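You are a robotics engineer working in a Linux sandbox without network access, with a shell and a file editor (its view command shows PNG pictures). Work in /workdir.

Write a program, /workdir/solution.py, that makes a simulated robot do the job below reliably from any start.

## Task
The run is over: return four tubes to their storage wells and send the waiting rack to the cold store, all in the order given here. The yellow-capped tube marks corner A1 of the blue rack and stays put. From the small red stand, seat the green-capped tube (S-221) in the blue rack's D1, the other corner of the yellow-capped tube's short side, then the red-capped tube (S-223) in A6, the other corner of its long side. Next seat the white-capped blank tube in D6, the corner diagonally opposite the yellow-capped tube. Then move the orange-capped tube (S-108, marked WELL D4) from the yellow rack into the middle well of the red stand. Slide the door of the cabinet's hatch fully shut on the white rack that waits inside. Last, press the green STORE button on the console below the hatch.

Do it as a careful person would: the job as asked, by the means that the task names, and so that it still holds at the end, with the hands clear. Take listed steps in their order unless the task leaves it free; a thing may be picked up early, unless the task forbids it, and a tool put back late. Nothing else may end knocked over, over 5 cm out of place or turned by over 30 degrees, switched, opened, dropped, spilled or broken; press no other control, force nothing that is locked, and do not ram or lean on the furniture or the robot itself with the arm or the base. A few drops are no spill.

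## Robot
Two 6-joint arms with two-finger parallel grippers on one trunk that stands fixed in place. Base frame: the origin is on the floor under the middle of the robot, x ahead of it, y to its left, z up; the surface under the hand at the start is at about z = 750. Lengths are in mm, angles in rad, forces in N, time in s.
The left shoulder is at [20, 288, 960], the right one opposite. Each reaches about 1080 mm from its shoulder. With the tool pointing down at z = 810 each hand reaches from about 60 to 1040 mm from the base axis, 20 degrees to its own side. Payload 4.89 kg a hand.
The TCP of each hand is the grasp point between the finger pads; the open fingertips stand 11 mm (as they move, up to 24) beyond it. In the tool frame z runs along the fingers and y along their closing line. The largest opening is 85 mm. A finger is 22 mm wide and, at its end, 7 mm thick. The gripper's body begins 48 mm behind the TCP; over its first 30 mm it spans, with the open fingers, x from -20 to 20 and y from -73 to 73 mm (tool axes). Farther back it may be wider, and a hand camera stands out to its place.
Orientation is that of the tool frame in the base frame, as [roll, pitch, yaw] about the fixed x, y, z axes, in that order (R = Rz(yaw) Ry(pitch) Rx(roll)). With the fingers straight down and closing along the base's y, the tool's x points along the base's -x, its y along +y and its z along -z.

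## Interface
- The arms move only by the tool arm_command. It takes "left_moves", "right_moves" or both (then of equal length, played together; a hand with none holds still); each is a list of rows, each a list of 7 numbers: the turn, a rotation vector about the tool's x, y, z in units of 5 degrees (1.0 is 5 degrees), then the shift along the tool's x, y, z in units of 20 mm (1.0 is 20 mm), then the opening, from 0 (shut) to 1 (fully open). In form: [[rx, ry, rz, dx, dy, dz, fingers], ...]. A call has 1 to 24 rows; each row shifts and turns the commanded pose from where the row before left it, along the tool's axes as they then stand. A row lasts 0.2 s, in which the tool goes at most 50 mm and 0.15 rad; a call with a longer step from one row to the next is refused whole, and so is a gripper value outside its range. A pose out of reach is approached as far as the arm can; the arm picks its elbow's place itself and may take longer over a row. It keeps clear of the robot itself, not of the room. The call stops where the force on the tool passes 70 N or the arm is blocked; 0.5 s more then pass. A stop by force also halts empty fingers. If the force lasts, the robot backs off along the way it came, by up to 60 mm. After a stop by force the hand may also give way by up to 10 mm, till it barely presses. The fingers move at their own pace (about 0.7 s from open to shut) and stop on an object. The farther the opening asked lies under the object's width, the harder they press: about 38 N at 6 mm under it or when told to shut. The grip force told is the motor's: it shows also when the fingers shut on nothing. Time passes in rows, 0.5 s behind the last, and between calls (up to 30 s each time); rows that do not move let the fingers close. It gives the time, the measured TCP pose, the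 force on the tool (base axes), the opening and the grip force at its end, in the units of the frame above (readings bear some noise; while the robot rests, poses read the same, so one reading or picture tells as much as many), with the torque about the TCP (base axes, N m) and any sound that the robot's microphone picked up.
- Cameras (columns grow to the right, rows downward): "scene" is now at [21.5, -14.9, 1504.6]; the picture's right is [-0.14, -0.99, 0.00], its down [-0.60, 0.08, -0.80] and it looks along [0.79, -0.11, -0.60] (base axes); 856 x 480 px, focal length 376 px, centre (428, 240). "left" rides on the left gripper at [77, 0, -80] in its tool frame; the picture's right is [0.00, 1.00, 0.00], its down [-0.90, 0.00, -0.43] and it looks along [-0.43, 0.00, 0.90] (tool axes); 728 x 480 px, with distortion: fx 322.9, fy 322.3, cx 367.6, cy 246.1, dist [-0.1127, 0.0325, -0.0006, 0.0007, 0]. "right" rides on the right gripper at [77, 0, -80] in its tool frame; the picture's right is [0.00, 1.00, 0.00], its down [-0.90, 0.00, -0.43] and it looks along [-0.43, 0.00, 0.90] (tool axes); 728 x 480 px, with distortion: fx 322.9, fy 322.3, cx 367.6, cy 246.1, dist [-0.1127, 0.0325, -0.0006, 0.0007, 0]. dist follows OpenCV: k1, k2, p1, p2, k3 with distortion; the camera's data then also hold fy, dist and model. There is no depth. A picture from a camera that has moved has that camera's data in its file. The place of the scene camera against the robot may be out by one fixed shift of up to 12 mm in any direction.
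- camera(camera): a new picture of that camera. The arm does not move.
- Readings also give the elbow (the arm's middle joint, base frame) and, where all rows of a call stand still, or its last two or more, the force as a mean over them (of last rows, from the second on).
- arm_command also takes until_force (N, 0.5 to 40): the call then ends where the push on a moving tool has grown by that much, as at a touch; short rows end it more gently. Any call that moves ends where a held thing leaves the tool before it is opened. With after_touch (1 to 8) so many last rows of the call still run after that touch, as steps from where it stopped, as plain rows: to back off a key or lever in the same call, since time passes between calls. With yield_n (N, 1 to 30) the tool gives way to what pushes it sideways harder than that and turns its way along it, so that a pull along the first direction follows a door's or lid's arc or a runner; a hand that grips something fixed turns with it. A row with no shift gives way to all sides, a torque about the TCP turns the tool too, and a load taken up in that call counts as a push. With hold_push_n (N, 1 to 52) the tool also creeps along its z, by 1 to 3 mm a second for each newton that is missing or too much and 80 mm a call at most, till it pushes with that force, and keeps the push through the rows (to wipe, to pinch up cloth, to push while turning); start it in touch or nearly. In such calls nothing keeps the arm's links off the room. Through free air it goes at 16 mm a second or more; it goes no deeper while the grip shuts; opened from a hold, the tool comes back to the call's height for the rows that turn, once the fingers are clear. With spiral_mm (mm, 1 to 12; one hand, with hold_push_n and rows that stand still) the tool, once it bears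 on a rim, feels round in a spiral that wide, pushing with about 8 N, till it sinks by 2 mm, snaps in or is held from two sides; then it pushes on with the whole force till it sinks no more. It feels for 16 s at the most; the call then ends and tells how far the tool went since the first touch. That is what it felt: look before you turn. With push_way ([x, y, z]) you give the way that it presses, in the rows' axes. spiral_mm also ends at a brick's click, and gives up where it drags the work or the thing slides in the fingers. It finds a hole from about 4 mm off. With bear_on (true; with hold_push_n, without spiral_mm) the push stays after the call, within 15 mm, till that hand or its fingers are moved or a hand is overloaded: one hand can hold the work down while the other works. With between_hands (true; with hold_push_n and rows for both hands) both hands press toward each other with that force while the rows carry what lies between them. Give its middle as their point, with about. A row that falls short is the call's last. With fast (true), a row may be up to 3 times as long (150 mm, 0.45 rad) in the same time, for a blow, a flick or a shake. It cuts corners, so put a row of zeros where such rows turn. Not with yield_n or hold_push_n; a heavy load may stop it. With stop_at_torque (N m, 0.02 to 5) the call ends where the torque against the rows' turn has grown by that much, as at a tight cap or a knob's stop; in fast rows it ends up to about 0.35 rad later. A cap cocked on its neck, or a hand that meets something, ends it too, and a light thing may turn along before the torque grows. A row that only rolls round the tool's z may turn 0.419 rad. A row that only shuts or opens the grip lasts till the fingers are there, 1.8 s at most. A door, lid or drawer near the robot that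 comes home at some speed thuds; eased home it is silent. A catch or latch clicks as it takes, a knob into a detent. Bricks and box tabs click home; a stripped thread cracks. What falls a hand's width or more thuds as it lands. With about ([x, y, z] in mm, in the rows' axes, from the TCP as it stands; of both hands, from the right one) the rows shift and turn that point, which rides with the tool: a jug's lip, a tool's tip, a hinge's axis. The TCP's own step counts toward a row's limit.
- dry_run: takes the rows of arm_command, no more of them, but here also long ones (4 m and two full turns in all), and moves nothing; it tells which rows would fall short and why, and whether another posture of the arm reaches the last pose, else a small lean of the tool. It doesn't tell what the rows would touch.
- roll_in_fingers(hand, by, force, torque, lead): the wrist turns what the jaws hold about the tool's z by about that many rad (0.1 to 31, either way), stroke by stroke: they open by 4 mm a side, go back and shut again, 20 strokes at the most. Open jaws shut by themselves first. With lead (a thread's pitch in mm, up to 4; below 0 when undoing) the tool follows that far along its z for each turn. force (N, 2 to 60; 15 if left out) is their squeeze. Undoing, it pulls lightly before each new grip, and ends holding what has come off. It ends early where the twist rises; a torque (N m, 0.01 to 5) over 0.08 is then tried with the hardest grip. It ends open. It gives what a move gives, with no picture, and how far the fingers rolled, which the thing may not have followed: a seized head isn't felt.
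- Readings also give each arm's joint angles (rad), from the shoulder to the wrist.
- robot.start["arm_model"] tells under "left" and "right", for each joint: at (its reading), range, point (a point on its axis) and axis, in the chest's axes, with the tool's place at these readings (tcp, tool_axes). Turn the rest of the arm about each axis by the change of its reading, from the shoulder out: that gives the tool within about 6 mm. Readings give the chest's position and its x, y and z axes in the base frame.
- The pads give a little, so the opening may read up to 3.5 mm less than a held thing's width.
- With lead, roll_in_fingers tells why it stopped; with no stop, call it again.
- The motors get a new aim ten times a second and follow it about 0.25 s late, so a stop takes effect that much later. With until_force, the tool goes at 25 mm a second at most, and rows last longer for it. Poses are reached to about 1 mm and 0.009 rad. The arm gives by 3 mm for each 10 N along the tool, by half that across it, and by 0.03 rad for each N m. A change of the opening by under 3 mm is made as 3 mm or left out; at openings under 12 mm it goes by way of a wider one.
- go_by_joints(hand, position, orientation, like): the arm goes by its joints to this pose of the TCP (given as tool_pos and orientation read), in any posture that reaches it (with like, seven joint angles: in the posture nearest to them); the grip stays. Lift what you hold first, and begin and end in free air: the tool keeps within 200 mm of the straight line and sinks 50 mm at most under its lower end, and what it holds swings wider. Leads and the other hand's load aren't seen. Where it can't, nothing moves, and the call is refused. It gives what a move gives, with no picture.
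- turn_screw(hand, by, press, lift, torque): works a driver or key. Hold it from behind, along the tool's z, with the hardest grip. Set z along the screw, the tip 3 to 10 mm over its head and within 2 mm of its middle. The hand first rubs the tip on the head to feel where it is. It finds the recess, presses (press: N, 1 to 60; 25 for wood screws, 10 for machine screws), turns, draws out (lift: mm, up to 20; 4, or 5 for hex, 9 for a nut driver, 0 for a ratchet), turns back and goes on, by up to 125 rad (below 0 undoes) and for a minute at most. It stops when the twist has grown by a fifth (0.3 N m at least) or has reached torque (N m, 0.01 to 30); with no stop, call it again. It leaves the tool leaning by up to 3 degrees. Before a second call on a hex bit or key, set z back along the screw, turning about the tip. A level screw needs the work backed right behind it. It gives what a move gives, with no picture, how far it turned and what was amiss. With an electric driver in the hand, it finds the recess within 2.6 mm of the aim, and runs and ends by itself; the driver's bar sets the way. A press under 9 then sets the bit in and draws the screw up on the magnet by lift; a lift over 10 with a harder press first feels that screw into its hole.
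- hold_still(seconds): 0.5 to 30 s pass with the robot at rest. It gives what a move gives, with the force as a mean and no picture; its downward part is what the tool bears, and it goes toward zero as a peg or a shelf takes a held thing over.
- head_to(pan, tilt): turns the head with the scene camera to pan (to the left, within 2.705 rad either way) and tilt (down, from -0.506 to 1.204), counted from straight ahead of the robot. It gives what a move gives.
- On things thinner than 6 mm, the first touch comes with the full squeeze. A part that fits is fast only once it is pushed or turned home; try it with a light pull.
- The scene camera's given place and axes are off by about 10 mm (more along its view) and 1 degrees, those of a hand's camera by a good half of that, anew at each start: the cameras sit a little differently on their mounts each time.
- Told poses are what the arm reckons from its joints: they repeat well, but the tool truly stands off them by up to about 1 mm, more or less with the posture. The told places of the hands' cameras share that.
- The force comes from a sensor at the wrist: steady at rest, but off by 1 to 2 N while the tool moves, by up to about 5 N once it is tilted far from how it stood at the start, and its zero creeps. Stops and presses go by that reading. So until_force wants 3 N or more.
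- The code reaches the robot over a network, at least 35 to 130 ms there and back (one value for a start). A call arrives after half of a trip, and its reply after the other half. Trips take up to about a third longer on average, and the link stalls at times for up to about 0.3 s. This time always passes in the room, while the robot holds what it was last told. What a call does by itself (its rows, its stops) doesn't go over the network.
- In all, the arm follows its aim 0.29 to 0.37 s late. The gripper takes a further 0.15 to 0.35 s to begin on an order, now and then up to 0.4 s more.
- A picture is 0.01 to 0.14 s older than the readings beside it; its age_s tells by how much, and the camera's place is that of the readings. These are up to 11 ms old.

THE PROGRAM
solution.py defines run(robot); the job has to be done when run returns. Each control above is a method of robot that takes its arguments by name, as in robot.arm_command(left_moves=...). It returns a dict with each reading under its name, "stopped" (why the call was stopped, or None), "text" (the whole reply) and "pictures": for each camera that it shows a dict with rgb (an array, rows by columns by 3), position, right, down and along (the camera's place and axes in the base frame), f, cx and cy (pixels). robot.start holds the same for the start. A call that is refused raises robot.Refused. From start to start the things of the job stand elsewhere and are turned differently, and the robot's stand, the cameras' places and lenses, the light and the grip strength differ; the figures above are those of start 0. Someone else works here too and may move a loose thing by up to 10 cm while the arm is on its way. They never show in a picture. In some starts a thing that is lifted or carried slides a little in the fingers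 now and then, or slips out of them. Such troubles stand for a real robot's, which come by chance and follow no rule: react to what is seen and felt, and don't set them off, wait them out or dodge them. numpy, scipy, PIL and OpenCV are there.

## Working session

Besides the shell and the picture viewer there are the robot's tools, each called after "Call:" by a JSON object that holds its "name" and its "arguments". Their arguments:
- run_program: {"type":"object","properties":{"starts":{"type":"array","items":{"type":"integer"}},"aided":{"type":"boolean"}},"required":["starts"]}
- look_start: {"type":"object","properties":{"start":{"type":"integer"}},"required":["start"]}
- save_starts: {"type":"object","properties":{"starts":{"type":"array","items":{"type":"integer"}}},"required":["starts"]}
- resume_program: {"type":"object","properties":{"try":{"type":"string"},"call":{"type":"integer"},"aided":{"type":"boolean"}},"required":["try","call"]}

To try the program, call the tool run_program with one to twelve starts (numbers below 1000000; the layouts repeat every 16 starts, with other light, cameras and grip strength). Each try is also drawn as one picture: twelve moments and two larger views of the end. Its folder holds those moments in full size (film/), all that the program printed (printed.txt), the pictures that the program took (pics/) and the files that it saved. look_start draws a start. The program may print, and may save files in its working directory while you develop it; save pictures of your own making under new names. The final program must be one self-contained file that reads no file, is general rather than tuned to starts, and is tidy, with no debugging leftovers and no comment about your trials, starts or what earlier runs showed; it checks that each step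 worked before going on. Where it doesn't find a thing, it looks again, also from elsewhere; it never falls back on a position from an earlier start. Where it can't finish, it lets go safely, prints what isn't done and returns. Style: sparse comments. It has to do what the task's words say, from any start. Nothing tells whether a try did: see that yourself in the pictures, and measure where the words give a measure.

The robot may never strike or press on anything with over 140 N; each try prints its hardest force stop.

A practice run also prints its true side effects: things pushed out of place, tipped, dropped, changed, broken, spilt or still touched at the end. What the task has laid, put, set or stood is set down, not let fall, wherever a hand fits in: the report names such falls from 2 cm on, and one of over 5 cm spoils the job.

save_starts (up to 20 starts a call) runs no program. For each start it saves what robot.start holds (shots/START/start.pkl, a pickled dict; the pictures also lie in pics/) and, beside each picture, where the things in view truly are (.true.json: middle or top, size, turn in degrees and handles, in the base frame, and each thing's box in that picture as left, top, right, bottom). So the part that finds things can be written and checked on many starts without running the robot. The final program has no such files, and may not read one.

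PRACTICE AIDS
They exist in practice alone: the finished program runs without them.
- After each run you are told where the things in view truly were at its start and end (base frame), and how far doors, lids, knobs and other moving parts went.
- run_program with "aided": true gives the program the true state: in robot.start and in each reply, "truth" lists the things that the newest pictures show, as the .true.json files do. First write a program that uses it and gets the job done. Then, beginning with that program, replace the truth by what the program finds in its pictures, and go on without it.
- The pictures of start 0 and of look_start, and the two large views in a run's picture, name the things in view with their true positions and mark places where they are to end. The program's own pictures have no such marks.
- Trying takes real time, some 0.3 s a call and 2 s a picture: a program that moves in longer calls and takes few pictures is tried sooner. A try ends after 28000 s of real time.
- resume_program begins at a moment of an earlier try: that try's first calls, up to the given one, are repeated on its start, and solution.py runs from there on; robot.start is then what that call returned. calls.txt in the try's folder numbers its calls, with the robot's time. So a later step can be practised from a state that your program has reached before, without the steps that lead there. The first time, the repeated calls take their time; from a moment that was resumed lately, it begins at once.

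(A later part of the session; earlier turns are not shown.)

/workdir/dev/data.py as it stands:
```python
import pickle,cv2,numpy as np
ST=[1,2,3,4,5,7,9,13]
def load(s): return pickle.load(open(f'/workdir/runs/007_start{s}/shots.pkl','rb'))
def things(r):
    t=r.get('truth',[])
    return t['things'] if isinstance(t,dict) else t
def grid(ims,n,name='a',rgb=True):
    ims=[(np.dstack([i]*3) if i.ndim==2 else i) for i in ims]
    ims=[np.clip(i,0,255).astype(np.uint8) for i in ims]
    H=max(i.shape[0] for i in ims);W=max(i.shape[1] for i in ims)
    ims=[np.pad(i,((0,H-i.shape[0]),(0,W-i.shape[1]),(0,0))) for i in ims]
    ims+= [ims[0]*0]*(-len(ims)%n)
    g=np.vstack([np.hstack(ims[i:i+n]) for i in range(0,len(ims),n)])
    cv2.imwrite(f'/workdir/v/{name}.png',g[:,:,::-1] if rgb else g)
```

```bash
cd /workdir && cat src/f_arm.py src/g_job.py
```

```text
# ---------------------------------------------------------------- arm

def tool_axes(yaw, pitch):
    """The fingers point down at pitch 0, and along the heading yaw at pitch pi/2."""
    return turn(yaw * UP) @ turn([0, -pitch, 0]) @ np.diag([-1.0, 1.0, -1.0])


def spin_between(first, second):
    return Rotation.from_matrix(first.T @ second).as_rotvec()


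class Arm:
    """One arm. Rows count from the commanded pose, so that is tracked beside the measured one."""

    def __init__(self, robot, side):
        self.robot, self.side = robot, side
        self.sign = 1 if side == "left" else -1
        self.mount = np.zeros(6)
        self.opening = 1.0
        self.hold = None
        self.read(robot.start)
        self.aim, self.aim_axes = self.position, self.axes

    def read(self, reply):
        self.position = np.array(reply[f"{self.side}_tool_pos"], float)
        self.axes = Rotation.from_euler("xyz", reply[f"{self.side}_orientation"]).as_matrix()
        self.width = reply[f"{self.side}_gripper_width"]
        self.stopped = reply.get("stopped")
        self.heard = str(reply.get("heard"))
        trace("     ", reply["time_s"], self.position, "w", self.width, reply[f"{self.side}_finger_force"], reply[f"{self.side}_force"], self.stopped or "", reply.get("heard") or "")

    def send(self, rows, **options):
        rows = [[float(value) for value in row] for row in rows]
        self.read(self.robot.arm_command(**{f"{self.side}_moves": rows}, **options))

    @property
    def yaw(self):
        return np.arctan2(-self.aim_axes[0, 1], self.aim_axes[1, 1])

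    @property
    def pitch(self):
        return np.arctan2(self.aim_axes[:, 2] @ heading(self.yaw), -self.aim_axes[2, 2])

    def to_base(self, points):
        return self.position + points @ self.axes.T

    def move(self, position, yaw=None, pitch=None, opening=None, step=40.0, **options):
        """Goes in a straight line, and tells whether it got to the end."""
        if opening is not None:
            self.opening = opening
        angles = np.array([self.yaw, self.pitch])
        change = np.array([self.yaw if yaw is None else yaw, self.pitch if pitch is None else pitch]) - angles
        shift = position - self.aim
        count = int(np.ceil(max(np.linalg.norm(shift) / step, np.linalg.norm(change) / 0.11, 1)))
        rows, axes = [], self.aim_axes
        for k in range(1, count + 1):
            before, axes = axes, tool_axes(*(angles + change * k / count))
            rows.append([*np.degrees(spin_between(before, axes)) / 5, *shift @ before / count / 20, self.opening])
        for first in range(0, count, 24):
            self.send(rows[first:first + 24], **options)
            if self.stopped:
                break
        arrived = not self.stopped and np.linalg.norm(self.position - position) < 6
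        trust = 0.35 if arrived else 1.0
        self.aim = position + trust * (self.position - position)
        self.aim_axes = axes @ turn(trust * spin_between(axes, self.axes))
        self.check_hold()
        return arrived

    def go(self, position, yaw=None, pitch=None, opening=None, **options):
        if not self.move(position, yaw, pitch, opening, **options):
            raise Failed(f"the hand did not get to its place ({self.stopped or 'out of reach'})")

    def grip(self, opening):
        self.opening = opening
        if opening > 0:
            self.hold = None
        self.send([[0, 0, 0, 0, 0, 0, opening]])

    def check_hold(self):
        if self.hold is not None and self.width < 8:
            self.hold = None
            raise Failed("the tube slipped out of the fingers")

    def view(self):
        picture = self.robot.camera(camera=self.side)["pictures"][self.side]
        view = View(picture, self.mount)
        SHOTS.append((picture, self.position, self.axes, self.mount, self.hold))  # DEV
        trace("   pic", len(SHOTS) - 1)
        if self.pitch < 1.2:
            view.hide_dark_fingers()
        else:
            view.clear[420:] = 0
        if self.hold is not None:
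            ends = np.array([self.hold[:3], tube_foot(self.hold) + 2 * tube_axis(self.hold)])
            view.hide(self.to_base(np.vstack([ends + 9 * heading(angle) for angle in np.arange(8) * np.pi / 4])))
        return view


# ---------------------------------------------------------------- the job

# Heights of the TCP over the bench.
OVERVIEW = 330.0
LOOK = 135.0
HOVER = 88.0
GRIP = CAP_TOP + 2.5

TUBE_OPENING = 0.35
PLAIN_HOLD = np.array([0.0, 0.0, GRIP - CAP_TOP, 0.0, 0.0])


class Job:
    def __init__(self, robot):
        self.robot = robot
        self.blue = Holder("blue rack", "blue", (125, 83, 26), 18, (6, 4))
        self.yellow = Holder("yellow rack", "yellow", (125, 83, 26), 18, (6, 4))
        self.stand = Holder("red stand", "red", (88, 36, 24), 28, (3, 1))
        self.holders = (self.blue, self.yellow, self.stand)
        self.arm = None
        self.bench = BENCH
        self.calibrated = False
        self.hatch = None
        self.facing = None

    def above(self, point, height):
        return np.array([point[0], point[1], self.bench + height])

    def look(self, point, yaw, height=LOOK, back=40.0, pitch=0.0):
        self.arm.go(self.above(point, height) + back * heading(yaw), yaw, pitch)
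        return self.arm.view()

    def head_view(self, pan, tilt):
        self.robot.head_to(pan=pan, tilt=tilt)
        return View(self.robot.camera(camera="scene")["pictures"]["scene"])

    def prepare(self):
        """Takes both hands out of the head's sight, finds the holders and chooses the arm."""
        arms = [Arm(self.robot, side) for side in ("right", "left")]
        for arm in arms:
            arm.go(np.array([280.0, arm.sign * 330.0, 1350.0]), 0.0, 0.0, 1.0)
        self.hatch = self.find_hatch()
        for pan, tilt in ((0.0, 0.85), (0.45, 0.9), (-0.45, 0.9)):
            view = self.head_view(pan, tilt)
            for holder in self.holders:
                if holder.pose is None:
                    holder.pose = next((point * [1, 1, 0] for point in holder.spot(view)), None)
            seen = [holder.pose for holder in self.holders if holder.pose is not None]
            if len(seen) == len(self.holders):
                break
        if not seen:
            raise Failed("no rack is seen")
        self.middle = np.mean(seen, 0)
        trace("spots", *seen)
        self.arm = arms[1] if self.middle[1] > -40 else arms[0]
        self.calibrate()

    def calibrate(self):
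        """Corrects the hand camera's mount from views of the blue rack."""
        side = self.arm.sign * np.pi / 2
        poses = ((-side, 150, 40, 0), (0, 150, 40, 0), (0, 150, -20, 0.35), (side, 150, 90, -0.35), (side, LOOK, 40, 0))
        for _ in range(4):
            self.examine(self.blue, -side)
            views = [self.look(self.blue.centre, *pose) for pose in poses]
            fits = [(view, self.blue.fit(view, self.blue.centre, 40, False)) for view in views]
            fits = [(view, fit) for view, fit in fits if fit]
            if len(fits) < 4:
                continue
            mount, bench, misfit, pose = calibrate(*zip(*fits), self.blue)
            trace("calibration", mount[:3], np.degrees(mount[3:]), bench, misfit, pose)
            if misfit < 0.7:
                self.arm.mount, self.bench, self.blue.pose, self.calibrated = mount, bench, pose, True
                for holder in self.holders:
                    holder.bench = bench
                return
        raise Failed("the hand camera's views of the blue rack don't agree")

    # ------------------------------------------------------------ finding

    def guesses(self, holder):
        """Where a holder was last seen, then what looks from higher up suggest."""
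        middle = self.middle
        if holder.pose is not None:
            middle = holder.centre
            yield middle
        for offset in ((-40, 0, 0), (-40, 160, 0), (-40, -160, 0), (120, 0, 0)):
            spots = holder.spot(self.look(middle + offset, 0.0, OVERVIEW, 0.0))
            yield from sorted(spots, key=lambda spot: np.linalg.norm((spot - middle)[:2]))[:2]

    def examine(self, holder, yaw):
        """Measures a holder from just above it, and returns that view."""
        for near in self.guesses(holder):
            for _ in range(3):
                view = self.look(near, yaw)
                fit = holder.fit(view, near, 110, self.calibrated)
                if fit is None:
                    break
                holder.pose = fit[0]
                if np.linalg.norm((holder.centre - near)[:2]) < (20 if self.calibrated else 50):
                    return view
                near = holder.centre
        raise Failed(f"the {holder.name} isn't seen")

    def still_there(self, holder, view):
        fit = holder.refine(view, holder.pose)
        if fit is None or np.abs(holder.place(holder.wells, fit[0]) - holder.place(holder.wells)).max() > 4:
            return False
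        holder.pose = fit[0]
        return True

    def work_yaw(self, holder):
        """At the stand the fingers close across the row of tubes."""
        if holder is self.stand and holder.pose is not None and holder.pose[2] != 0:
            easy = 0.3 * self.arm.sign
            return easy + wrap(holder.pose[2] - easy, np.pi)
        return self.arm.sign * np.pi / 2

    def find_cap(self, holder, colour, looks=3):
        """Index of the well that has the tube with this cap, or None."""
        for yaw in (self.work_yaw(holder), 0.0, -self.arm.sign * np.pi / 2)[:looks]:
            shares = cap_shares(self.examine(holder, yaw), holder, colour)
            trace("cap", holder.name, colour, shares.argmax(), np.sort(shares)[-2:])
            if shares.max() > 0.85:
                return int(shares.argmax())
        return None

    def corner_well(self, long, short):
        """The blue rack's corner well that lies across (-1) or level with (1) A1 along each side."""
        first = self.find_cap(self.blue, "yellow")
        if first is None or (np.abs(self.blue.wells[first]) < self.blue.wells.max(0)).any():
            raise Failed("no yellow cap is seen in a corner of the blue rack")
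        return int(np.linalg.norm(self.blue.wells - self.blue.wells[first] * [long, short], axis=1).argmin())

    def middle_well(self):
        self.examine(self.stand, self.work_yaw(self.stand))
        return 1

    # ------------------------------------------------------------ tubes

    def rise(self):
        arm = self.arm
        if arm.hold is None:
            arm.grip(TUBE_OPENING)
        if arm.position[2] < self.bench + LOOK - 5:
            arm.go(self.above(arm.position, LOOK))

    def take(self, holder, well):
        arm = self.arm
        arm.go(self.above(holder.place(holder.wells[well]), HOVER), self.work_yaw(holder), 0.0, TUBE_OPENING)
        if not self.still_there(holder, arm.view()):
            raise Failed(f"the {holder.name} isn't where it was seen")
        mouth = holder.place(holder.wells[well])
        arm.go(self.above(mouth, CAP_TOP + FINGERTIP + 6))
        arm.go(self.above(mouth, GRIP), step=4, until_force=5)
        arm.grip(0.0)
        if not 11 < arm.width < 15.5:
            raise Failed("the fingers did not close on a cap")
        arm.hold = PLAIN_HOLD
        self.rise()

    def line_up(self, holder, well):
        """Brings the held tube upright over a well, by pictures that show both."""
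        arm = self.arm
        for clearance in (34.0, 13.0, 13.0, 13.0, 13.0):
            pitch = arm.hold[3] if abs(arm.hold[3]) > 0.05 else 0.0
            foot = holder.place(holder.wells[well]) + clearance * UP
            options = {} if clearance > 30 else {"until_force": 5}
            arm.go(foot - tool_axes(arm.yaw, pitch) @ tube_foot(arm.hold), pitch=pitch, **options)
            if clearance > 30:
                continue
            view = arm.view()
            arm.hold, quality = fit_hold(view, arm.position, arm.axes, arm.hold)
            trace("hold", arm.hold, quality)
            if not self.still_there(holder, view):
                raise Failed(f"the {holder.name} isn't where it was seen")
            miss = (holder.place(holder.wells[well]) - arm.to_base(tube_foot(arm.hold)))[:2]
            trace("miss", miss)
            if np.linalg.norm(miss) < 4 and abs(arm.hold[3] - pitch) < 0.055:
                return
        raise Failed("the tube doesn't line up with the well")

    def seat(self, holder, well):
        arm = self.arm
        self.line_up(holder, well)
        start = holder.place(holder.wells[well]) + 6 * UP - arm.axes @ tube_foot(arm.hold)
        arm.go(start)
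        if arm.move(start - 12 * UP, step=2, until_force=4):
            arm.move(start - (6 + holder.height) * UP, step=3, until_force=4)
        height = arm.to_base(tube_foot(arm.hold))[2] - self.bench
        trace("seated", height)
        if height > WELL_FLOOR + 7:
            raise Failed("the tube stopped short of the well's floor")
        arm.grip(TUBE_OPENING)
        self.rise()

    def transfer(self, colour, source, target, find_well):
        arm, places, trouble = self.arm, [source], None
        for _ in range(9):
            try:
                if arm.hold is None:
                    self.rise()
                    holder, well = self.find_tube(colour, places)
                    if holder is target and well == find_well():
                        return
                    self.take(holder, well)
                places = [target, source]
                well = find_well()
                self.seat(target, well)
                if self.find_cap(target, colour) == well:
                    return
            except Failed as failure:
                trouble = failure
                print(f"{colour} tube: {failure}")
                trace("FAILED", failure)
                self.recover()
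        raise Failed(trouble or "the tube isn't seen in its well")

    def recover(self):
        try:
            self.rise()
        except Failed:
            self.rise()

    def find_tube(self, colour, places):
        for looks in (1, 3):
            for holder in places:
                well = self.find_cap(holder, colour, looks)
                if well is not None:
                    return holder, well
        raise Failed("the tube isn't seen")

    # ------------------------------------------------------------ cabinet

    def find_hatch(self):
        for pan, tilt in ((0.0, 0.25), (0.3, 0.15), (-0.3, 0.15), (0.0, 0.05)):
            hatch = spot_hatch(self.head_view(pan, tilt))
            if hatch is not None:
                return hatch
        raise Failed("the hatch isn't seen")

    def door_view(self, point, distance):
        """A view of a point on the cabinet from its own height."""
        pitch = np.pi / 2 - 0.24
        eye = point - distance * heading(self.facing)
        self.arm.go(eye - tool_axes(self.facing, pitch) @ CAMERA, self.facing, pitch, 1.0)
        return self.arm.view()

    def stereo(self, point, distance):
        across = 65 * heading(self.facing + np.pi / 2)
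        return [self.door_view(point + side * across, distance) for side in (1, -1)]

    def find_handle(self):
        """The middle of the handle's plate, the way that the door shuts, and how far."""
        for distance, drop in ((400, 25), (430, -10), (370, 50)):
            views = self.stereo(self.hatch - drop * UP, distance)
            self.facing = wall_facing(views, self.hatch, self.facing)
            ahead = heading(self.facing)
            centres = [self.hatch - 50 * UP + depth * ahead for depth in np.arange(-130, 150, 6.0)]
            plate = find_plate(views, centres, self.facing, 140)
            for _ in range(2):
                if plate is None:
                    break
                views, before = self.stereo(plate + 15 * UP, 360), plate
                plate = find_plate(views, [plate + depth * ahead for depth in range(-35, 36, 5)], self.facing, 25)
                if plate is not None and np.linalg.norm(plate - before) < 12:
                    way = closing_way(views[0], plate, self.facing)
                    return plate, way, door_gap(max(views, key=lambda view: view.position @ way), plate, way)
        raise Failed("the door's handle isn't seen")

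    def slide_door(self, plate, way, gap):
        """Returns where the handle was left, and whether the door was felt to stop."""
        arm, ahead, home = self.arm, heading(self.facing), False
        grip = plate - GRIP_STANDOFF * ahead
        arm.go(grip - 55 * ahead, self.facing, np.pi / 2, 0.6 if gap > 30 else 0.4)
        if arm.move(grip, step=4, until_force=6):
            arm.grip(0.0)
        if 6 < arm.width < 14:
            if gap < 20 or arm.move(arm.aim + (gap - 14) * way, until_force=15, yield_n=6):
                arm.move(arm.aim + 40 * way, step=2, until_force=15, yield_n=6)
            home = bool(arm.stopped) and arm.width > 6
            plate = plate + ((arm.position - plate) @ way - 2) * way
        arm.grip(0.4)
        arm.go(arm.aim - 70 * ahead)
        return plate, home

    def shut_hatch(self):
        self.facing = np.arctan2(self.hatch[1], self.hatch[0])
        self.arm.go(self.hatch - 400 * heading(self.facing) - 190 * UP, 0.0, 0.0, 1.0)
        plate, way, gap = self.find_handle()
        for _ in range(4):
            trace("door", plate, way, self.facing, gap)
            plate, home = self.slide_door(plate, way, gap)
            view = self.door_view(plate, 300)
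            lag, gap = door_lag(view, plate, way), door_gap(view, plate, way)
            trace("shut?", home, lag, gap)
            if home and lag < 4 and gap < 4:
                return
            plate, way, gap = self.find_handle() if gap > 25 else (plate - lag * way, way, gap + lag)
        raise Failed("the door isn't seen to be shut")

    def find_button(self):
        below = self.hatch - 280 * heading(self.facing)
        for sideways in (0, 200, -200):
            point = below + sideways * heading(self.facing + np.pi / 2)
            button = find_store_button(self.look(point, self.facing, 300, 0), self.above(point, BUTTON_TOP), 330)
            if button is not None:
                button = find_store_button(self.look(button, self.facing, 150, 20), button, 90)
            if button is not None:
                return button
        raise Failed("the STORE button isn't seen")

    def press_store(self):
        arm = self.arm
        arm.go(self.hatch - 300 * heading(self.facing) - 190 * UP, pitch=0.0)
        for force in (12, 16):
            button = self.find_button()
            trace("button", button)
            arm.grip(0.0)
            arm.go(button + (FINGERTIP + 14) * UP)
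            arm.move(button + (FINGERTIP - 9) * UP, step=2, until_force=force)
            clicked = "click" in arm.heard
            arm.go(self.above(button, 200))
            arm.grip(1.0)
            if clicked:
                return
        raise Failed("the button did not click")

    def let_go(self):
        pass


def run(robot):
    job = Job(robot)
    steps = [
        ("find the racks", job.prepare),
        ("green tube to D1", lambda: job.transfer("green", job.stand, job.blue, lambda: job.corner_well(1, -1))),
        ("red tube to A6", lambda: job.transfer("red", job.stand, job.blue, lambda: job.corner_well(-1, 1))),
        ("white tube to D6", lambda: job.transfer("white", job.stand, job.blue, lambda: job.corner_well(-1, -1))),
        ("orange tube to the stand", lambda: job.transfer("orange", job.yellow, job.stand, job.middle_well)),
        ("shut the hatch", job.shut_hatch),
        ("press STORE", job.press_store),
    ]
    for number, (name, step) in enumerate(steps):
        trace("=====", name)
        try:
            step()
        except (Failed, robot.Refused) as failure:
            job.let_go()
            print(f"Stopped: {failure}. Not done: {', '.join(name for name, _ in steps[number:])}.")
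            return
    print("All steps are done.")
```

```bash
cd /workdir && cat src/c_holder.py src/d_tube.py src/e_cabinet.py
```

```text
# ---------------------------------------------------------------- racks and stand

class Holder:
    """A block with wells. Its pose is x, y and the heading of its long side."""

    def __init__(self, name, colour, size, pitch, counts):
        self.name, self.colour = name, colour
        self.half, self.height = np.array(size[:2]) / 2, size[2]
        long, short = ((np.arange(n) - (n - 1) / 2) * pitch for n in counts)
        self.wells = np.array([(a, b) for a in long for b in short])
        self.pose = None
        self.bench = BENCH

        angles = np.arange(16) * np.pi / 8
        ring = np.column_stack([np.cos(angles), np.sin(angles)])
        points = [well + WELL_RADIUS * ring for well in self.wells]
        normals = [-ring] * len(self.wells)
        for normal in np.array([(1, 0), (-1, 0), (0, 1), (0, -1)]):
            side = np.abs(normal[::-1])
            run = np.linspace(-1, 1, int(side @ self.half)) * (side @ self.half - 4)
            points.append(normal * self.half + run[:, None] * side)
            normals.append(np.tile(normal, (len(run), 1)))
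        self.rim, self.rim_normals = np.vstack(points), np.vstack(normals)
        self.is_outline = np.arange(len(self.rim)) >= len(ring) * len(self.wells)

    @property
    def top(self):
        return self.bench + self.height

    @property
    def centre(self):
        return np.array([*self.pose[:2], self.top])

    def place(self, local, pose=None):
        x, y, angle = self.pose if pose is None else pose
        return np.array([x, y, self.top]) + np.asarray(local) @ [heading(angle), heading(angle + np.pi / 2)]

    def local(self, points, pose=None):
        x, y, angle = self.pose if pose is None else pose
        return (points - [x, y, 0]) @ np.column_stack([heading(angle), heading(angle + np.pi / 2)])

    def spot(self, view):
        """Rough middles of the patches that have this holder's colour and size."""
        grid = plane_grid(np.array([640.0, 0.0, self.top]), heading(0), heading(np.pi / 2), (360, 660), 3.0)
        rgb, clear = view.sample(grid)
        mask = opened(closed(has_colour(rgb, self.colour) & clear, 7), 5)
        found = []
        for rows, columns in blobs(mask):
            points = grid[rows, columns]
            sides = np.sort(cv2.minAreaRect(points[:, :2].astype(np.float32))[1])[::-1]
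            share = 9.0 * len(rows) / (4 * self.half.prod())
            if 0.5 < share < 3.2:
                found.append((np.abs(sides - 2 * self.half - 12).sum(), points.mean(0)))
        return [point for _, point in sorted(found, key=lambda f: f[0])]

    def match(self, view, near, reach):
        """The pose whose top face covers the holder's colour best."""
        step, radius = 1.5, np.linalg.norm(self.half) + 6
        grid = level_grid(np.array([*near[:2], self.top]), reach + radius, step)
        rgb, clear = view.sample(grid)
        tint = rgb @ np.float32(TINTS[self.colour])
        mine = has_colour(rgb, self.colour) & clear
        if mine.sum() * step ** 2 < 500:
            return None
        face = np.clip((tint / np.percentile(tint[mine], 75) - 0.5) / 0.3, 0, 1) * mine
        face, clear = face.astype(np.float32), clear.astype(np.float32)

        patch = level_grid(np.zeros(3), radius, step)
        best = (-np.inf, None)
        for angle in np.radians(np.arange(0, 180, 3)):
            local = self.local(patch, (0, 0, angle))
            outside = (np.abs(local) - self.half).max(2)
            nearest = np.abs(np.abs(local)[..., None] - np.abs(self.wells).T).min(3)
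            solid = (outside < 0) & (np.linalg.norm(nearest, axis=2) > WELL_RADIUS)
            weights = np.where(solid, 2.0, -1.0 * (outside < 6)).astype(np.float32)
            score = (cv2.matchTemplate(face, weights, cv2.TM_CCORR)
                     - 0.7 * cv2.matchTemplate(clear, solid.astype(np.float32), cv2.TM_CCORR))
            row, column = np.unravel_index(score.argmax(), score.shape)
            if score[row, column] > best[0]:
                point = grid[row + len(patch) // 2, column + len(patch) // 2]
                best = (score[row, column], np.array([*point[:2], angle]))
        return best[1]

    def rim_rays(self, view, pose, lift, reach):
        """Rays to the rim as it is seen near a pose, their rim indices, and which points were looked for."""
        points = self.place(self.rim, pose) + lift * UP
        normals = self.place(self.rim_normals, (0, 0, pose[2])) * [1, 1, 0]
        offsets, fall, clear = find_edges(view, points, normals, TINTS[self.colour], reach)
        towards = view.position - points
        side_width = (towards * normals).sum(1) / towards[:, 2] * self.height
        usable = clear & ~(self.is_outline & (side_width > -0.5) & (side_width < 2 * reach + 1))
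        strong = fall > max(3.0, 0.3 * np.percentile(fall * usable, 90))
        index = np.nonzero(usable & strong)[0]
        return view.rays(view.project(points + offsets[:, None] * normals))[index], index, usable

    def rim_errors(self, view, pose, lift, rays, index):
        seen = self.local(view.meet(rays, (self.top + lift) * UP), pose)
        return ((seen - self.rim[index]) * self.rim_normals[index]).sum(1)

    def refine(self, view, pose, calibrated=True):
        """The pose that fits the rim's edges, with the rays to them and their indices; None where few fit."""
        x, stiffness = np.r_[pose, 0.0], 3.0 if calibrated else 0.01
        for search in (3.0, 3.0, 1.8, 1.8):
            rays, index, sought = self.rim_rays(view, x[:3], x[3], search)
            if len(index) < 25:
                return None
            for _ in range(2):
                weights = 1 / np.sqrt(1 + (self.rim_errors(view, x[:3], x[3], rays, index) / (search / 3)) ** 2)
                x = least_squares(
                    lambda x: np.r_[self.rim_errors(view, x[:3], x[3], rays, index) * weights, stiffness * x[3]],
                    x, x_scale=[1, 1, 0.02, 3]).x
        good = np.abs(self.rim_errors(view, x[:3], x[3], rays, index)) < 1.0
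        rays, index = rays[good], index[good]
        normals = self.rim_normals[index]
        firmness = np.linalg.eigvalsh(normals.T @ normals)[0]
        outline = self.is_outline[index].sum() / max(self.is_outline[sought].sum(), 1)
        trace("  fit", self.name, x, len(index), sought.sum(), firmness, outline)
        if len(index) < 0.45 * sought.sum() or outline < 0.55 or firmness < 6:
            return None
        return x[:3], rays, index

    def fit(self, view, near, reach, calibrated=True):
        pose = self.match(view, near, reach)
        if pose is None:
            return None
        if self.pose is not None:
            pose[2] = self.pose[2] + wrap(pose[2] - self.pose[2], np.pi)
        return self.refine(view, pose, calibrated)


def calibrate(views, fits, holder):
    """The camera's mount, the bench height and the misfit, from several views of one holder."""
    spread = np.array([4, 4, 8, 0.01, 0.01, 0.01, 3])

    def errors(x):
        parts = []
        for view, (_, rays, index) in zip(views, fits):
            view.set_mount(x[:6])
            parts.append(holder.rim_errors(view, x[7:], BENCH + x[6] - holder.bench, rays, index))
        return parts

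    x = least_squares(lambda x: np.concatenate(errors(x) + [2 * x[:7] / spread]),
                      np.r_[np.zeros(7), fits[-1][0]], x_scale=np.r_[spread, 4, 4, 0.02]).x
    misfit = max(np.sqrt(np.mean(part ** 2)) for part in errors(x))
    return x[:6], BENCH + x[6], misfit, x[7:]


# ---------------------------------------------------------------- tubes

def cap_shares(view, holder, colour):
    """For each well, the share of a seated tube's cap top that shows the colour."""
    ring = np.array([heading(angle) for angle in np.arange(10) * np.pi / 5])
    mouths = holder.place(holder.wells)[:, None] + np.vstack([1.5 * ring, 3.2 * ring, 4.6 * ring])
    shares = 0.0
    for shift in (np.zeros(3), *(2.5 * ring)):
        rgb, clear = view.sample(mouths + shift + (CAP_TOP - holder.height) * UP)
        shares = np.maximum(shares, (has_colour(rgb, colour) & clear).mean(1))
    if colour == holder.colour:
        # The holder's own face can pass for a cap, but an empty well is dark.
        face, shown = view.sample(holder.place(holder.rim - 2.5 * holder.rim_normals)[None])
        shares *= view.sample(mouths)[0].max(2).mean(1) > 0.52 * np.median(face[shown].max(1))
    return shares


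# Arcs of a held tube: distance from the cap's top, radius, side (+1 faces the camera).
TUBE_ARCS = ((TUBE_LENGTH, TUBE_RADIUS, 1), (9.1, 6.6, 1), (0.0, 6.2, 1), (0.0, 6.6, -1))


def tube_arcs(holds, count):
    """Tool-frame points and normals of the arcs. A hold is the cap top's x, y, z, a lean and a side lean."""
    holds = np.atleast_2d(holds)[:, None]
    angles = np.linspace(-1.15, 1.15, count)[None, :, None]
    lean, side_lean = holds[..., 3], holds[..., 4]
    axis = np.stack([np.sin(lean), side_lean, np.cos(lean)], -1)
    front = np.stack([np.cos(lean), 0 * lean, -np.sin(lean)], -1)
    points, normals = [], []
    for along, radius, side in TUBE_ARCS:
        normals.append(side * np.cos(angles) * front + np.sin(angles) * np.array([0, 1, 0]))
        points.append(holds[..., :3] + along * axis + radius * normals[-1])
    return np.concatenate(points, 1), np.concatenate(normals, 1)


def tube_axis(hold):
    return unit([np.sin(hold[3]), hold[4], np.cos(hold[3])])


def tube_foot(hold):
    return hold[:3] + TUBE_LENGTH * tube_axis(hold)


def fit_hold(view, position, axes, guess):
    """How a tube sits in the fingers, and the share of its foot's edge that fits."""
    def to_base(points):
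        return points @ axes.T + position

    spread = np.array([1.5, 1.5, 3.5, 0.06, 0.01])
    shifts = np.meshgrid(np.arange(-8, 8.1, 0.8), 0, np.arange(-4, 17, 2.0), np.radians(np.arange(-26, 27, 1.0)), 0)
    shifts = np.column_stack([shift.ravel() for shift in shifts])
    best = (-np.inf, guess)
    for sideways in (-1.2, 0.0, 1.2):
        holds = guess + shifts + [0, sideways, 0, 0, 0]
        points, normals = tube_arcs(holds, 7)
        inside, outside = (view.sample(to_base(points + k * normals))[0] for k in (-0.8, 0.8))
        step = np.linalg.norm(inside - outside, axis=2)
        step[:, :7] = 1.7 * np.maximum(inside[:, :7].min(2) - outside[:, :7].min(2), 0)
        score = (step / (step + 30)).mean(1) - 0.012 * np.linalg.norm((holds - guess) / spread, axis=1)
        if score.max() > best[0]:
            best = (score.max(), holds[score.argmax()])

    hold, count = best[1], 15
    for reach in (1.6, 1.0):
        points, normals = (a[0] for a in tube_arcs(hold, count))
        offsets, fall, _ = find_edges(view, to_base(points), normals @ axes.T, None, reach)
        rays = view.rays(view.project(to_base(points + offsets[:, None] * normals))) @ view.axes.T @ axes
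        eye = (view.position - position) @ axes

        def errors(hold):
            points, normals = (a[0] for a in tube_arcs(hold, count))
            axis = tube_axis(hold)
            seen = eye + rays * ((points - eye) @ axis / (rays @ axis))[:, None]
            return ((seen - points) * normals).sum(1)

        for _ in range(2):
            weights = np.minimum(fall / 15, 1) / np.sqrt(1 + (errors(hold) / 0.6) ** 2)
            hold = least_squares(lambda h: np.r_[errors(h) * weights, 1.0 * (h - guess) / spread],
                                 hold, x_scale=spread).x
    return hold, np.mean((np.abs(errors(hold)) < 0.8)[:count] & (fall[:count] > 8))


# ---------------------------------------------------------------- hatch and console

PLATE = (183.0, 31.0)
OPENING = (360.0, 275.0)
GRIP_STANDOFF = 55.0
DOOR_EDGE = 34.0
BUTTON_TOP = 52.0
BUTTON_SPACING = 40.0


def wall_grid(centre, facing, half, step):
    """An upright plane that is seen along the heading `facing`; rows run down, columns to the right."""
    return plane_grid(centre, -UP, heading(facing - np.pi / 2), half, step)


def spot_hatch(view):
    """Rough middle of the opening in the hatch's beige frame; its apparent size gives the distance."""
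    for rows, columns in blobs(opened(has_colour(view.rgb, "beige"), 3)):
        inside = np.zeros(view.clear.shape, np.uint8)
        cv2.fillConvexPoly(inside, cv2.convexHull(np.column_stack([columns, rows]).astype(np.int32)), 1)
        inside[rows, columns] = 0
        for down, across in blobs(opened(inside, 11)):
            rays = view.rays(np.column_stack([across, down])) @ view.axes.T
            rays /= np.linalg.norm(rays[:, :2], axis=1, keepdims=True)
            width, height = 12 ** 0.5 * np.std([np.arctan2(rays[:, 1], rays[:, 0]), rays[:, 2]], axis=1)
            middle = view.position + rays.mean(0) * np.sqrt(np.prod(OPENING) / (width * height))
            trace("hatch", middle, width, height, len(down) / len(rows))
            if len(down) > 0.2 * len(rows) and 1.0 < height / width < 2.0 and np.hypot(*middle[:2]) < 1400:
                return middle
    return None


def wall_facing(views, centre, guess):
    """The heading at which the cabinet's level edges come out level."""
    def sharpness(angle):
        total = 0.0
        for view in views:
            rgb, clear = view.sample(wall_grid(centre, angle, (300, 230), 1.5))
            edges = np.diff(np.log(rgb.mean(2) + 20), axis=0) * cv2.erode(clear.astype(np.uint8), disc(5))[1:]
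            total += (np.clip(edges, -0.08, 0.08).sum(1) ** 4).sum()
        return total

    for step, count in ((0.03, 18), (0.005, 6)):
        guess = max(guess + step * np.arange(-count, count + 1), key=sharpness)
    return guess


def plate_scores(view, grid, step):
    """At each grid point, how well a darker plate of the handle's size stands out from a plain grey face."""
    rgb, clear = view.sample(grid)
    level = np.log(rgb.mean(2) + 10)
    tall, wide = (int(round(size / 2 / step)) for size in PLATE)
    sides = []
    for axis, reach, window in ((0, tall, (2 * wide - 1, 1)), (1, wide, (1, 2 * tall - 1))):
        rise = np.roll(level, -round(2.6 / step + 0.3), axis) - np.roll(level, round(2.6 / step + 0.3), axis)
        rise = cv2.blur(np.tanh(rise / 0.12), window)
        sides += [np.roll(rise, -reach, axis), -np.roll(rise, reach, axis)]

    gap, band = round(5 / step), round(9 / step)
    ring = np.pad(np.zeros((2 * (tall + gap) + 1, 2 * (wide + gap) + 1), np.float32), band, constant_values=1)

    def around(values):
        return cv2.filter2D(values.astype(np.float32), -1, ring / ring.sum(), borderType=cv2.BORDER_CONSTANT)

    unevenness = np.sqrt(np.maximum(around(level ** 2) - around(level) ** 2, 0))
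    colourful = around(np.ptp(rgb, axis=2) / (rgb.max(2) + 10))
    score = 0.7 * np.mean(sides, 0) + 0.3 * np.min(sides, 0)
    score -= 3 * np.maximum(unevenness - 0.08, 0) + 3 * np.maximum(colourful - 0.06, 0)
    return np.where(around(clear) > 0.97, score, -1.0)


def find_plate(views, centres, facing, reach):
    """Middle of the handle's plate; it is sought in the upright planes through the given centres."""
    for step in (1.7, 1.0):
        best = (-np.inf, None)
        for centre in centres:
            grid = wall_grid(centre, facing, np.array(PLATE) / 2 + 16 + reach, step)
            score = np.mean([plate_scores(view, grid, step) for view in views], 0)
            index = np.unravel_index(score.argmax(), score.shape)
            if score[index] > best[0]:
                best = (score[index], grid[index])
        centres, reach = [best[1] + depth * heading(facing) for depth in np.arange(-7, 7.1)], 8
    trace("plate", *best)
    return best[1] if best[0] > 0.53 else None


def closing_way(view, plate, facing):
    """Direction from the handle to the side where the hatch stands open."""
    def strip(way, near, far):
        return view.sample(plane_grid(plate + (near + far) / 2 * way, UP, way, (80, (far - near) / 2), 2.0))[0]

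    ways = [heading(facing + np.pi / 2), heading(facing - np.pi / 2)]
    door = np.median([strip(way, 20, 30) for way in ways], (0, 1, 2))
    return max(ways, key=lambda way: np.abs(strip(way, 42, 80) - door).mean())


def door_gap(view, plate, way):
    """How far the door's leading edge stands from the frame."""
    rgb, _ = view.sample(plane_grid(plate + 170 * way, UP, way, (80, 170), 1.0))
    frame = np.convolve(has_colour(np.median(rgb, 0), "beige"), np.ones(20), "valid") > 19.5
    return (frame.argmax() if frame.any() else len(frame)) - DOOR_EDGE


def door_lag(view, plate, way):
    """How far the handle stands short of the given place, by the trailing edge of its plate."""
    points = plate - PLATE[1] / 2 * way + np.linspace(-70, 70, 29)[:, None] * UP
    return np.median(find_edges(view, points, np.tile(-way, (len(points), 1)), (-1, -1, -1), 9)[0])


def find_store_button(view, near, reach):
    """Middle of the top of the green button that has the blue one beside it."""
    grid = level_grid(near, reach, 1.0)
    rgb, clear = view.sample(grid)

    def buttons(colour):
        mask = opened(closed(has_colour(rgb, colour) & clear, 7), 7)
        return [grid[rows, columns].mean(0) for rows, columns in blobs(mask) if 110 < len(rows) < 560]

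    blues = buttons("blue")
    pairs = [(abs(np.linalg.norm(green - blue) - BUTTON_SPACING), green) for green in buttons("green") for blue in blues]
    error, green = min(pairs, key=lambda pair: pair[0], default=(np.inf, None))
    return green if error < 6 else None
```

```bash
cd /workdir && cat dev/lib.py dev/lg.py && ls dev runs keep && ls runs/011_start5555 runs/011_start5555/film
```

```text
import glob,sys
sys.path.insert(0,'/workdir/dev')
from data import *
PIXEL=0.5
for f in sorted(glob.glob('/workdir/src/*.py')): exec(compile(open(f).read(),f,'exec'))
def holders():
    return Holder('blue','blue',(RL,RW,26),18,(6,4)),Holder('yellow','yellow',(RL,RW,26),18,(6,4)),Holder('stand','red',(88,36,24),28,(3,1))
RL,RW=125,83
def tr(r):
    T={t['name']:t for t in things(r)}
    d1,a6,d6=[np.array(T['blue rack well '+n]['top'][:2]) for n in('d-one','a-six','d-six')]
    return dict(blue=np.r_[(d1+a6)/2,np.radians(T['blue rack well d-one']['yaw'])],stand=np.r_[T['small tube stand centre well']['top'][:2],np.radians(T['small tube stand centre well']['yaw'])],yellow=np.r_[610,T['store button']['centre'][1]-205,-np.pi/2])
np.set_printoptions(precision=2,suppress=True,linewidth=170)
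import os
def calib(s):
    f=f'/workdir/dev/cal{s}.pkl'
    if os.path.exists(f): return pickle.load(open(f,'rb'))
    S=load(s); B,Y,R=holders(); T=tr(S[2][2]); fits=[]
    vs=[View(S[i][2]['pictures'][S[i][1]]) for i in range(3,8)]
    for v in vs:
        v.hide_dark_fingers(); fits.append(B.fit(v,T['blue'],60,False)); B.pose=fits[-1][0]
    out=calibrate(vs,fits,B); pickle.dump(out,open(f,'wb')); return out
def zoom(v,pts,box,k=4,rgb=None,gain=1.):
    x0,y0,x1,y1=box
    im=cv2.resize((v.rgb if rgb is None else rgb)[y0:y1,x0:x1]*gain,None,fx=k,fy=k,interpolation=cv2.INTER_CUBIC)
    if len(pts):
      for u in (v.project(pts)-[x0,y0]+0.5)*k-0.5: cv2.circle(im,(int(round(u[0])),int(round(u[1]))),1,(255,255,0),-1)
    return im
def shots(run):
    S=pickle.load(open(glob.glob(f'/workdir/runs/{run}*/shots.pkl')[0] if '_' not in run else f'/workdir/runs/{run}/shots.pkl','rb'))
    return [({**s[0],'rgb':cv2.imdecode(s[0]['rgb'],1)},)+s[1:] for s in S]
def vw(s,dark=True):
    v=View(s[0],s[3])
    if dark: v.hide_dark_fingers()
    else: v.clear[420:]=0
    return v
import sys,glob,re
for d in sorted(glob.glob(f'/workdir/runs/{sys.argv[1]}*')):
    L=open(d+'/log.txt').read().split('\n'); g=lambda k:[l for l in L if l.startswith(k)]
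    print(d.split('/')[-1],'cal',[l.split('] ')[2].split(' [')[0] for l in g('calibration')],'hold',[re.findall(r'-?\d+\.\d+',l)[:4]+l.split()[-1:] for l in g('hold') if abs(float(re.findall(r'-?\d+\.\d+',l)[2])-3)>1.2 or abs(float(re.findall(r'-?\d+\.\d+',l)[3]))>0.03 or float(l.split()[-1])<0.8],'seat',[l.split()[1] for l in g('seated')],'plate',[l.split()[1] for l in g('plate')],g('shut?'),[l[7:] for l in g('button')],g('FAILED'))
dev:
base.py
cal1.pkl
cal13.pkl
cal2.pkl
cal3.pkl
cal4.pkl
cal5.pkl
cal7.pkl
cal9.pkl
data.py
e1.py
e2.py
e3.py
e4.py
lg.py
lib.py
t1.py
t2.py
t3.py
t4.py
t5.py
t6.py
t7.py
t8.py

keep:
src_v1
src_v2
v1_final.py
v2_final.py

runs:
003_start0
004_start0
005_start0
006_start0
007_start1
007_start13
007_start2
007_start3
007_start4
007_start5
007_start7
007_start9
008_start20
008_start23
009_start101
009_start102
009_start20
009_start23
010_start208
010_start3345
010_start4234
010_start50146
010_start612
010_start777
010_start88813
010_start91003
011_start123456
011_start271830
011_start314159
011_start40007
011_start5555
011_start65544
011_start700012
011_start999991
runs/011_start5555:
calls.txt
film
film.png
log.txt
pics
printed.txt
shots.pkl
solution.py

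runs/011_start5555/film:
00_0s.png
01_12s.png
02_23s.png
03_40s.png
04_58s.png
05_70s.png
06_88s.png
07_101s.png
08_120s.png
09_143s.png
10_163s.png
11_184s.png
```

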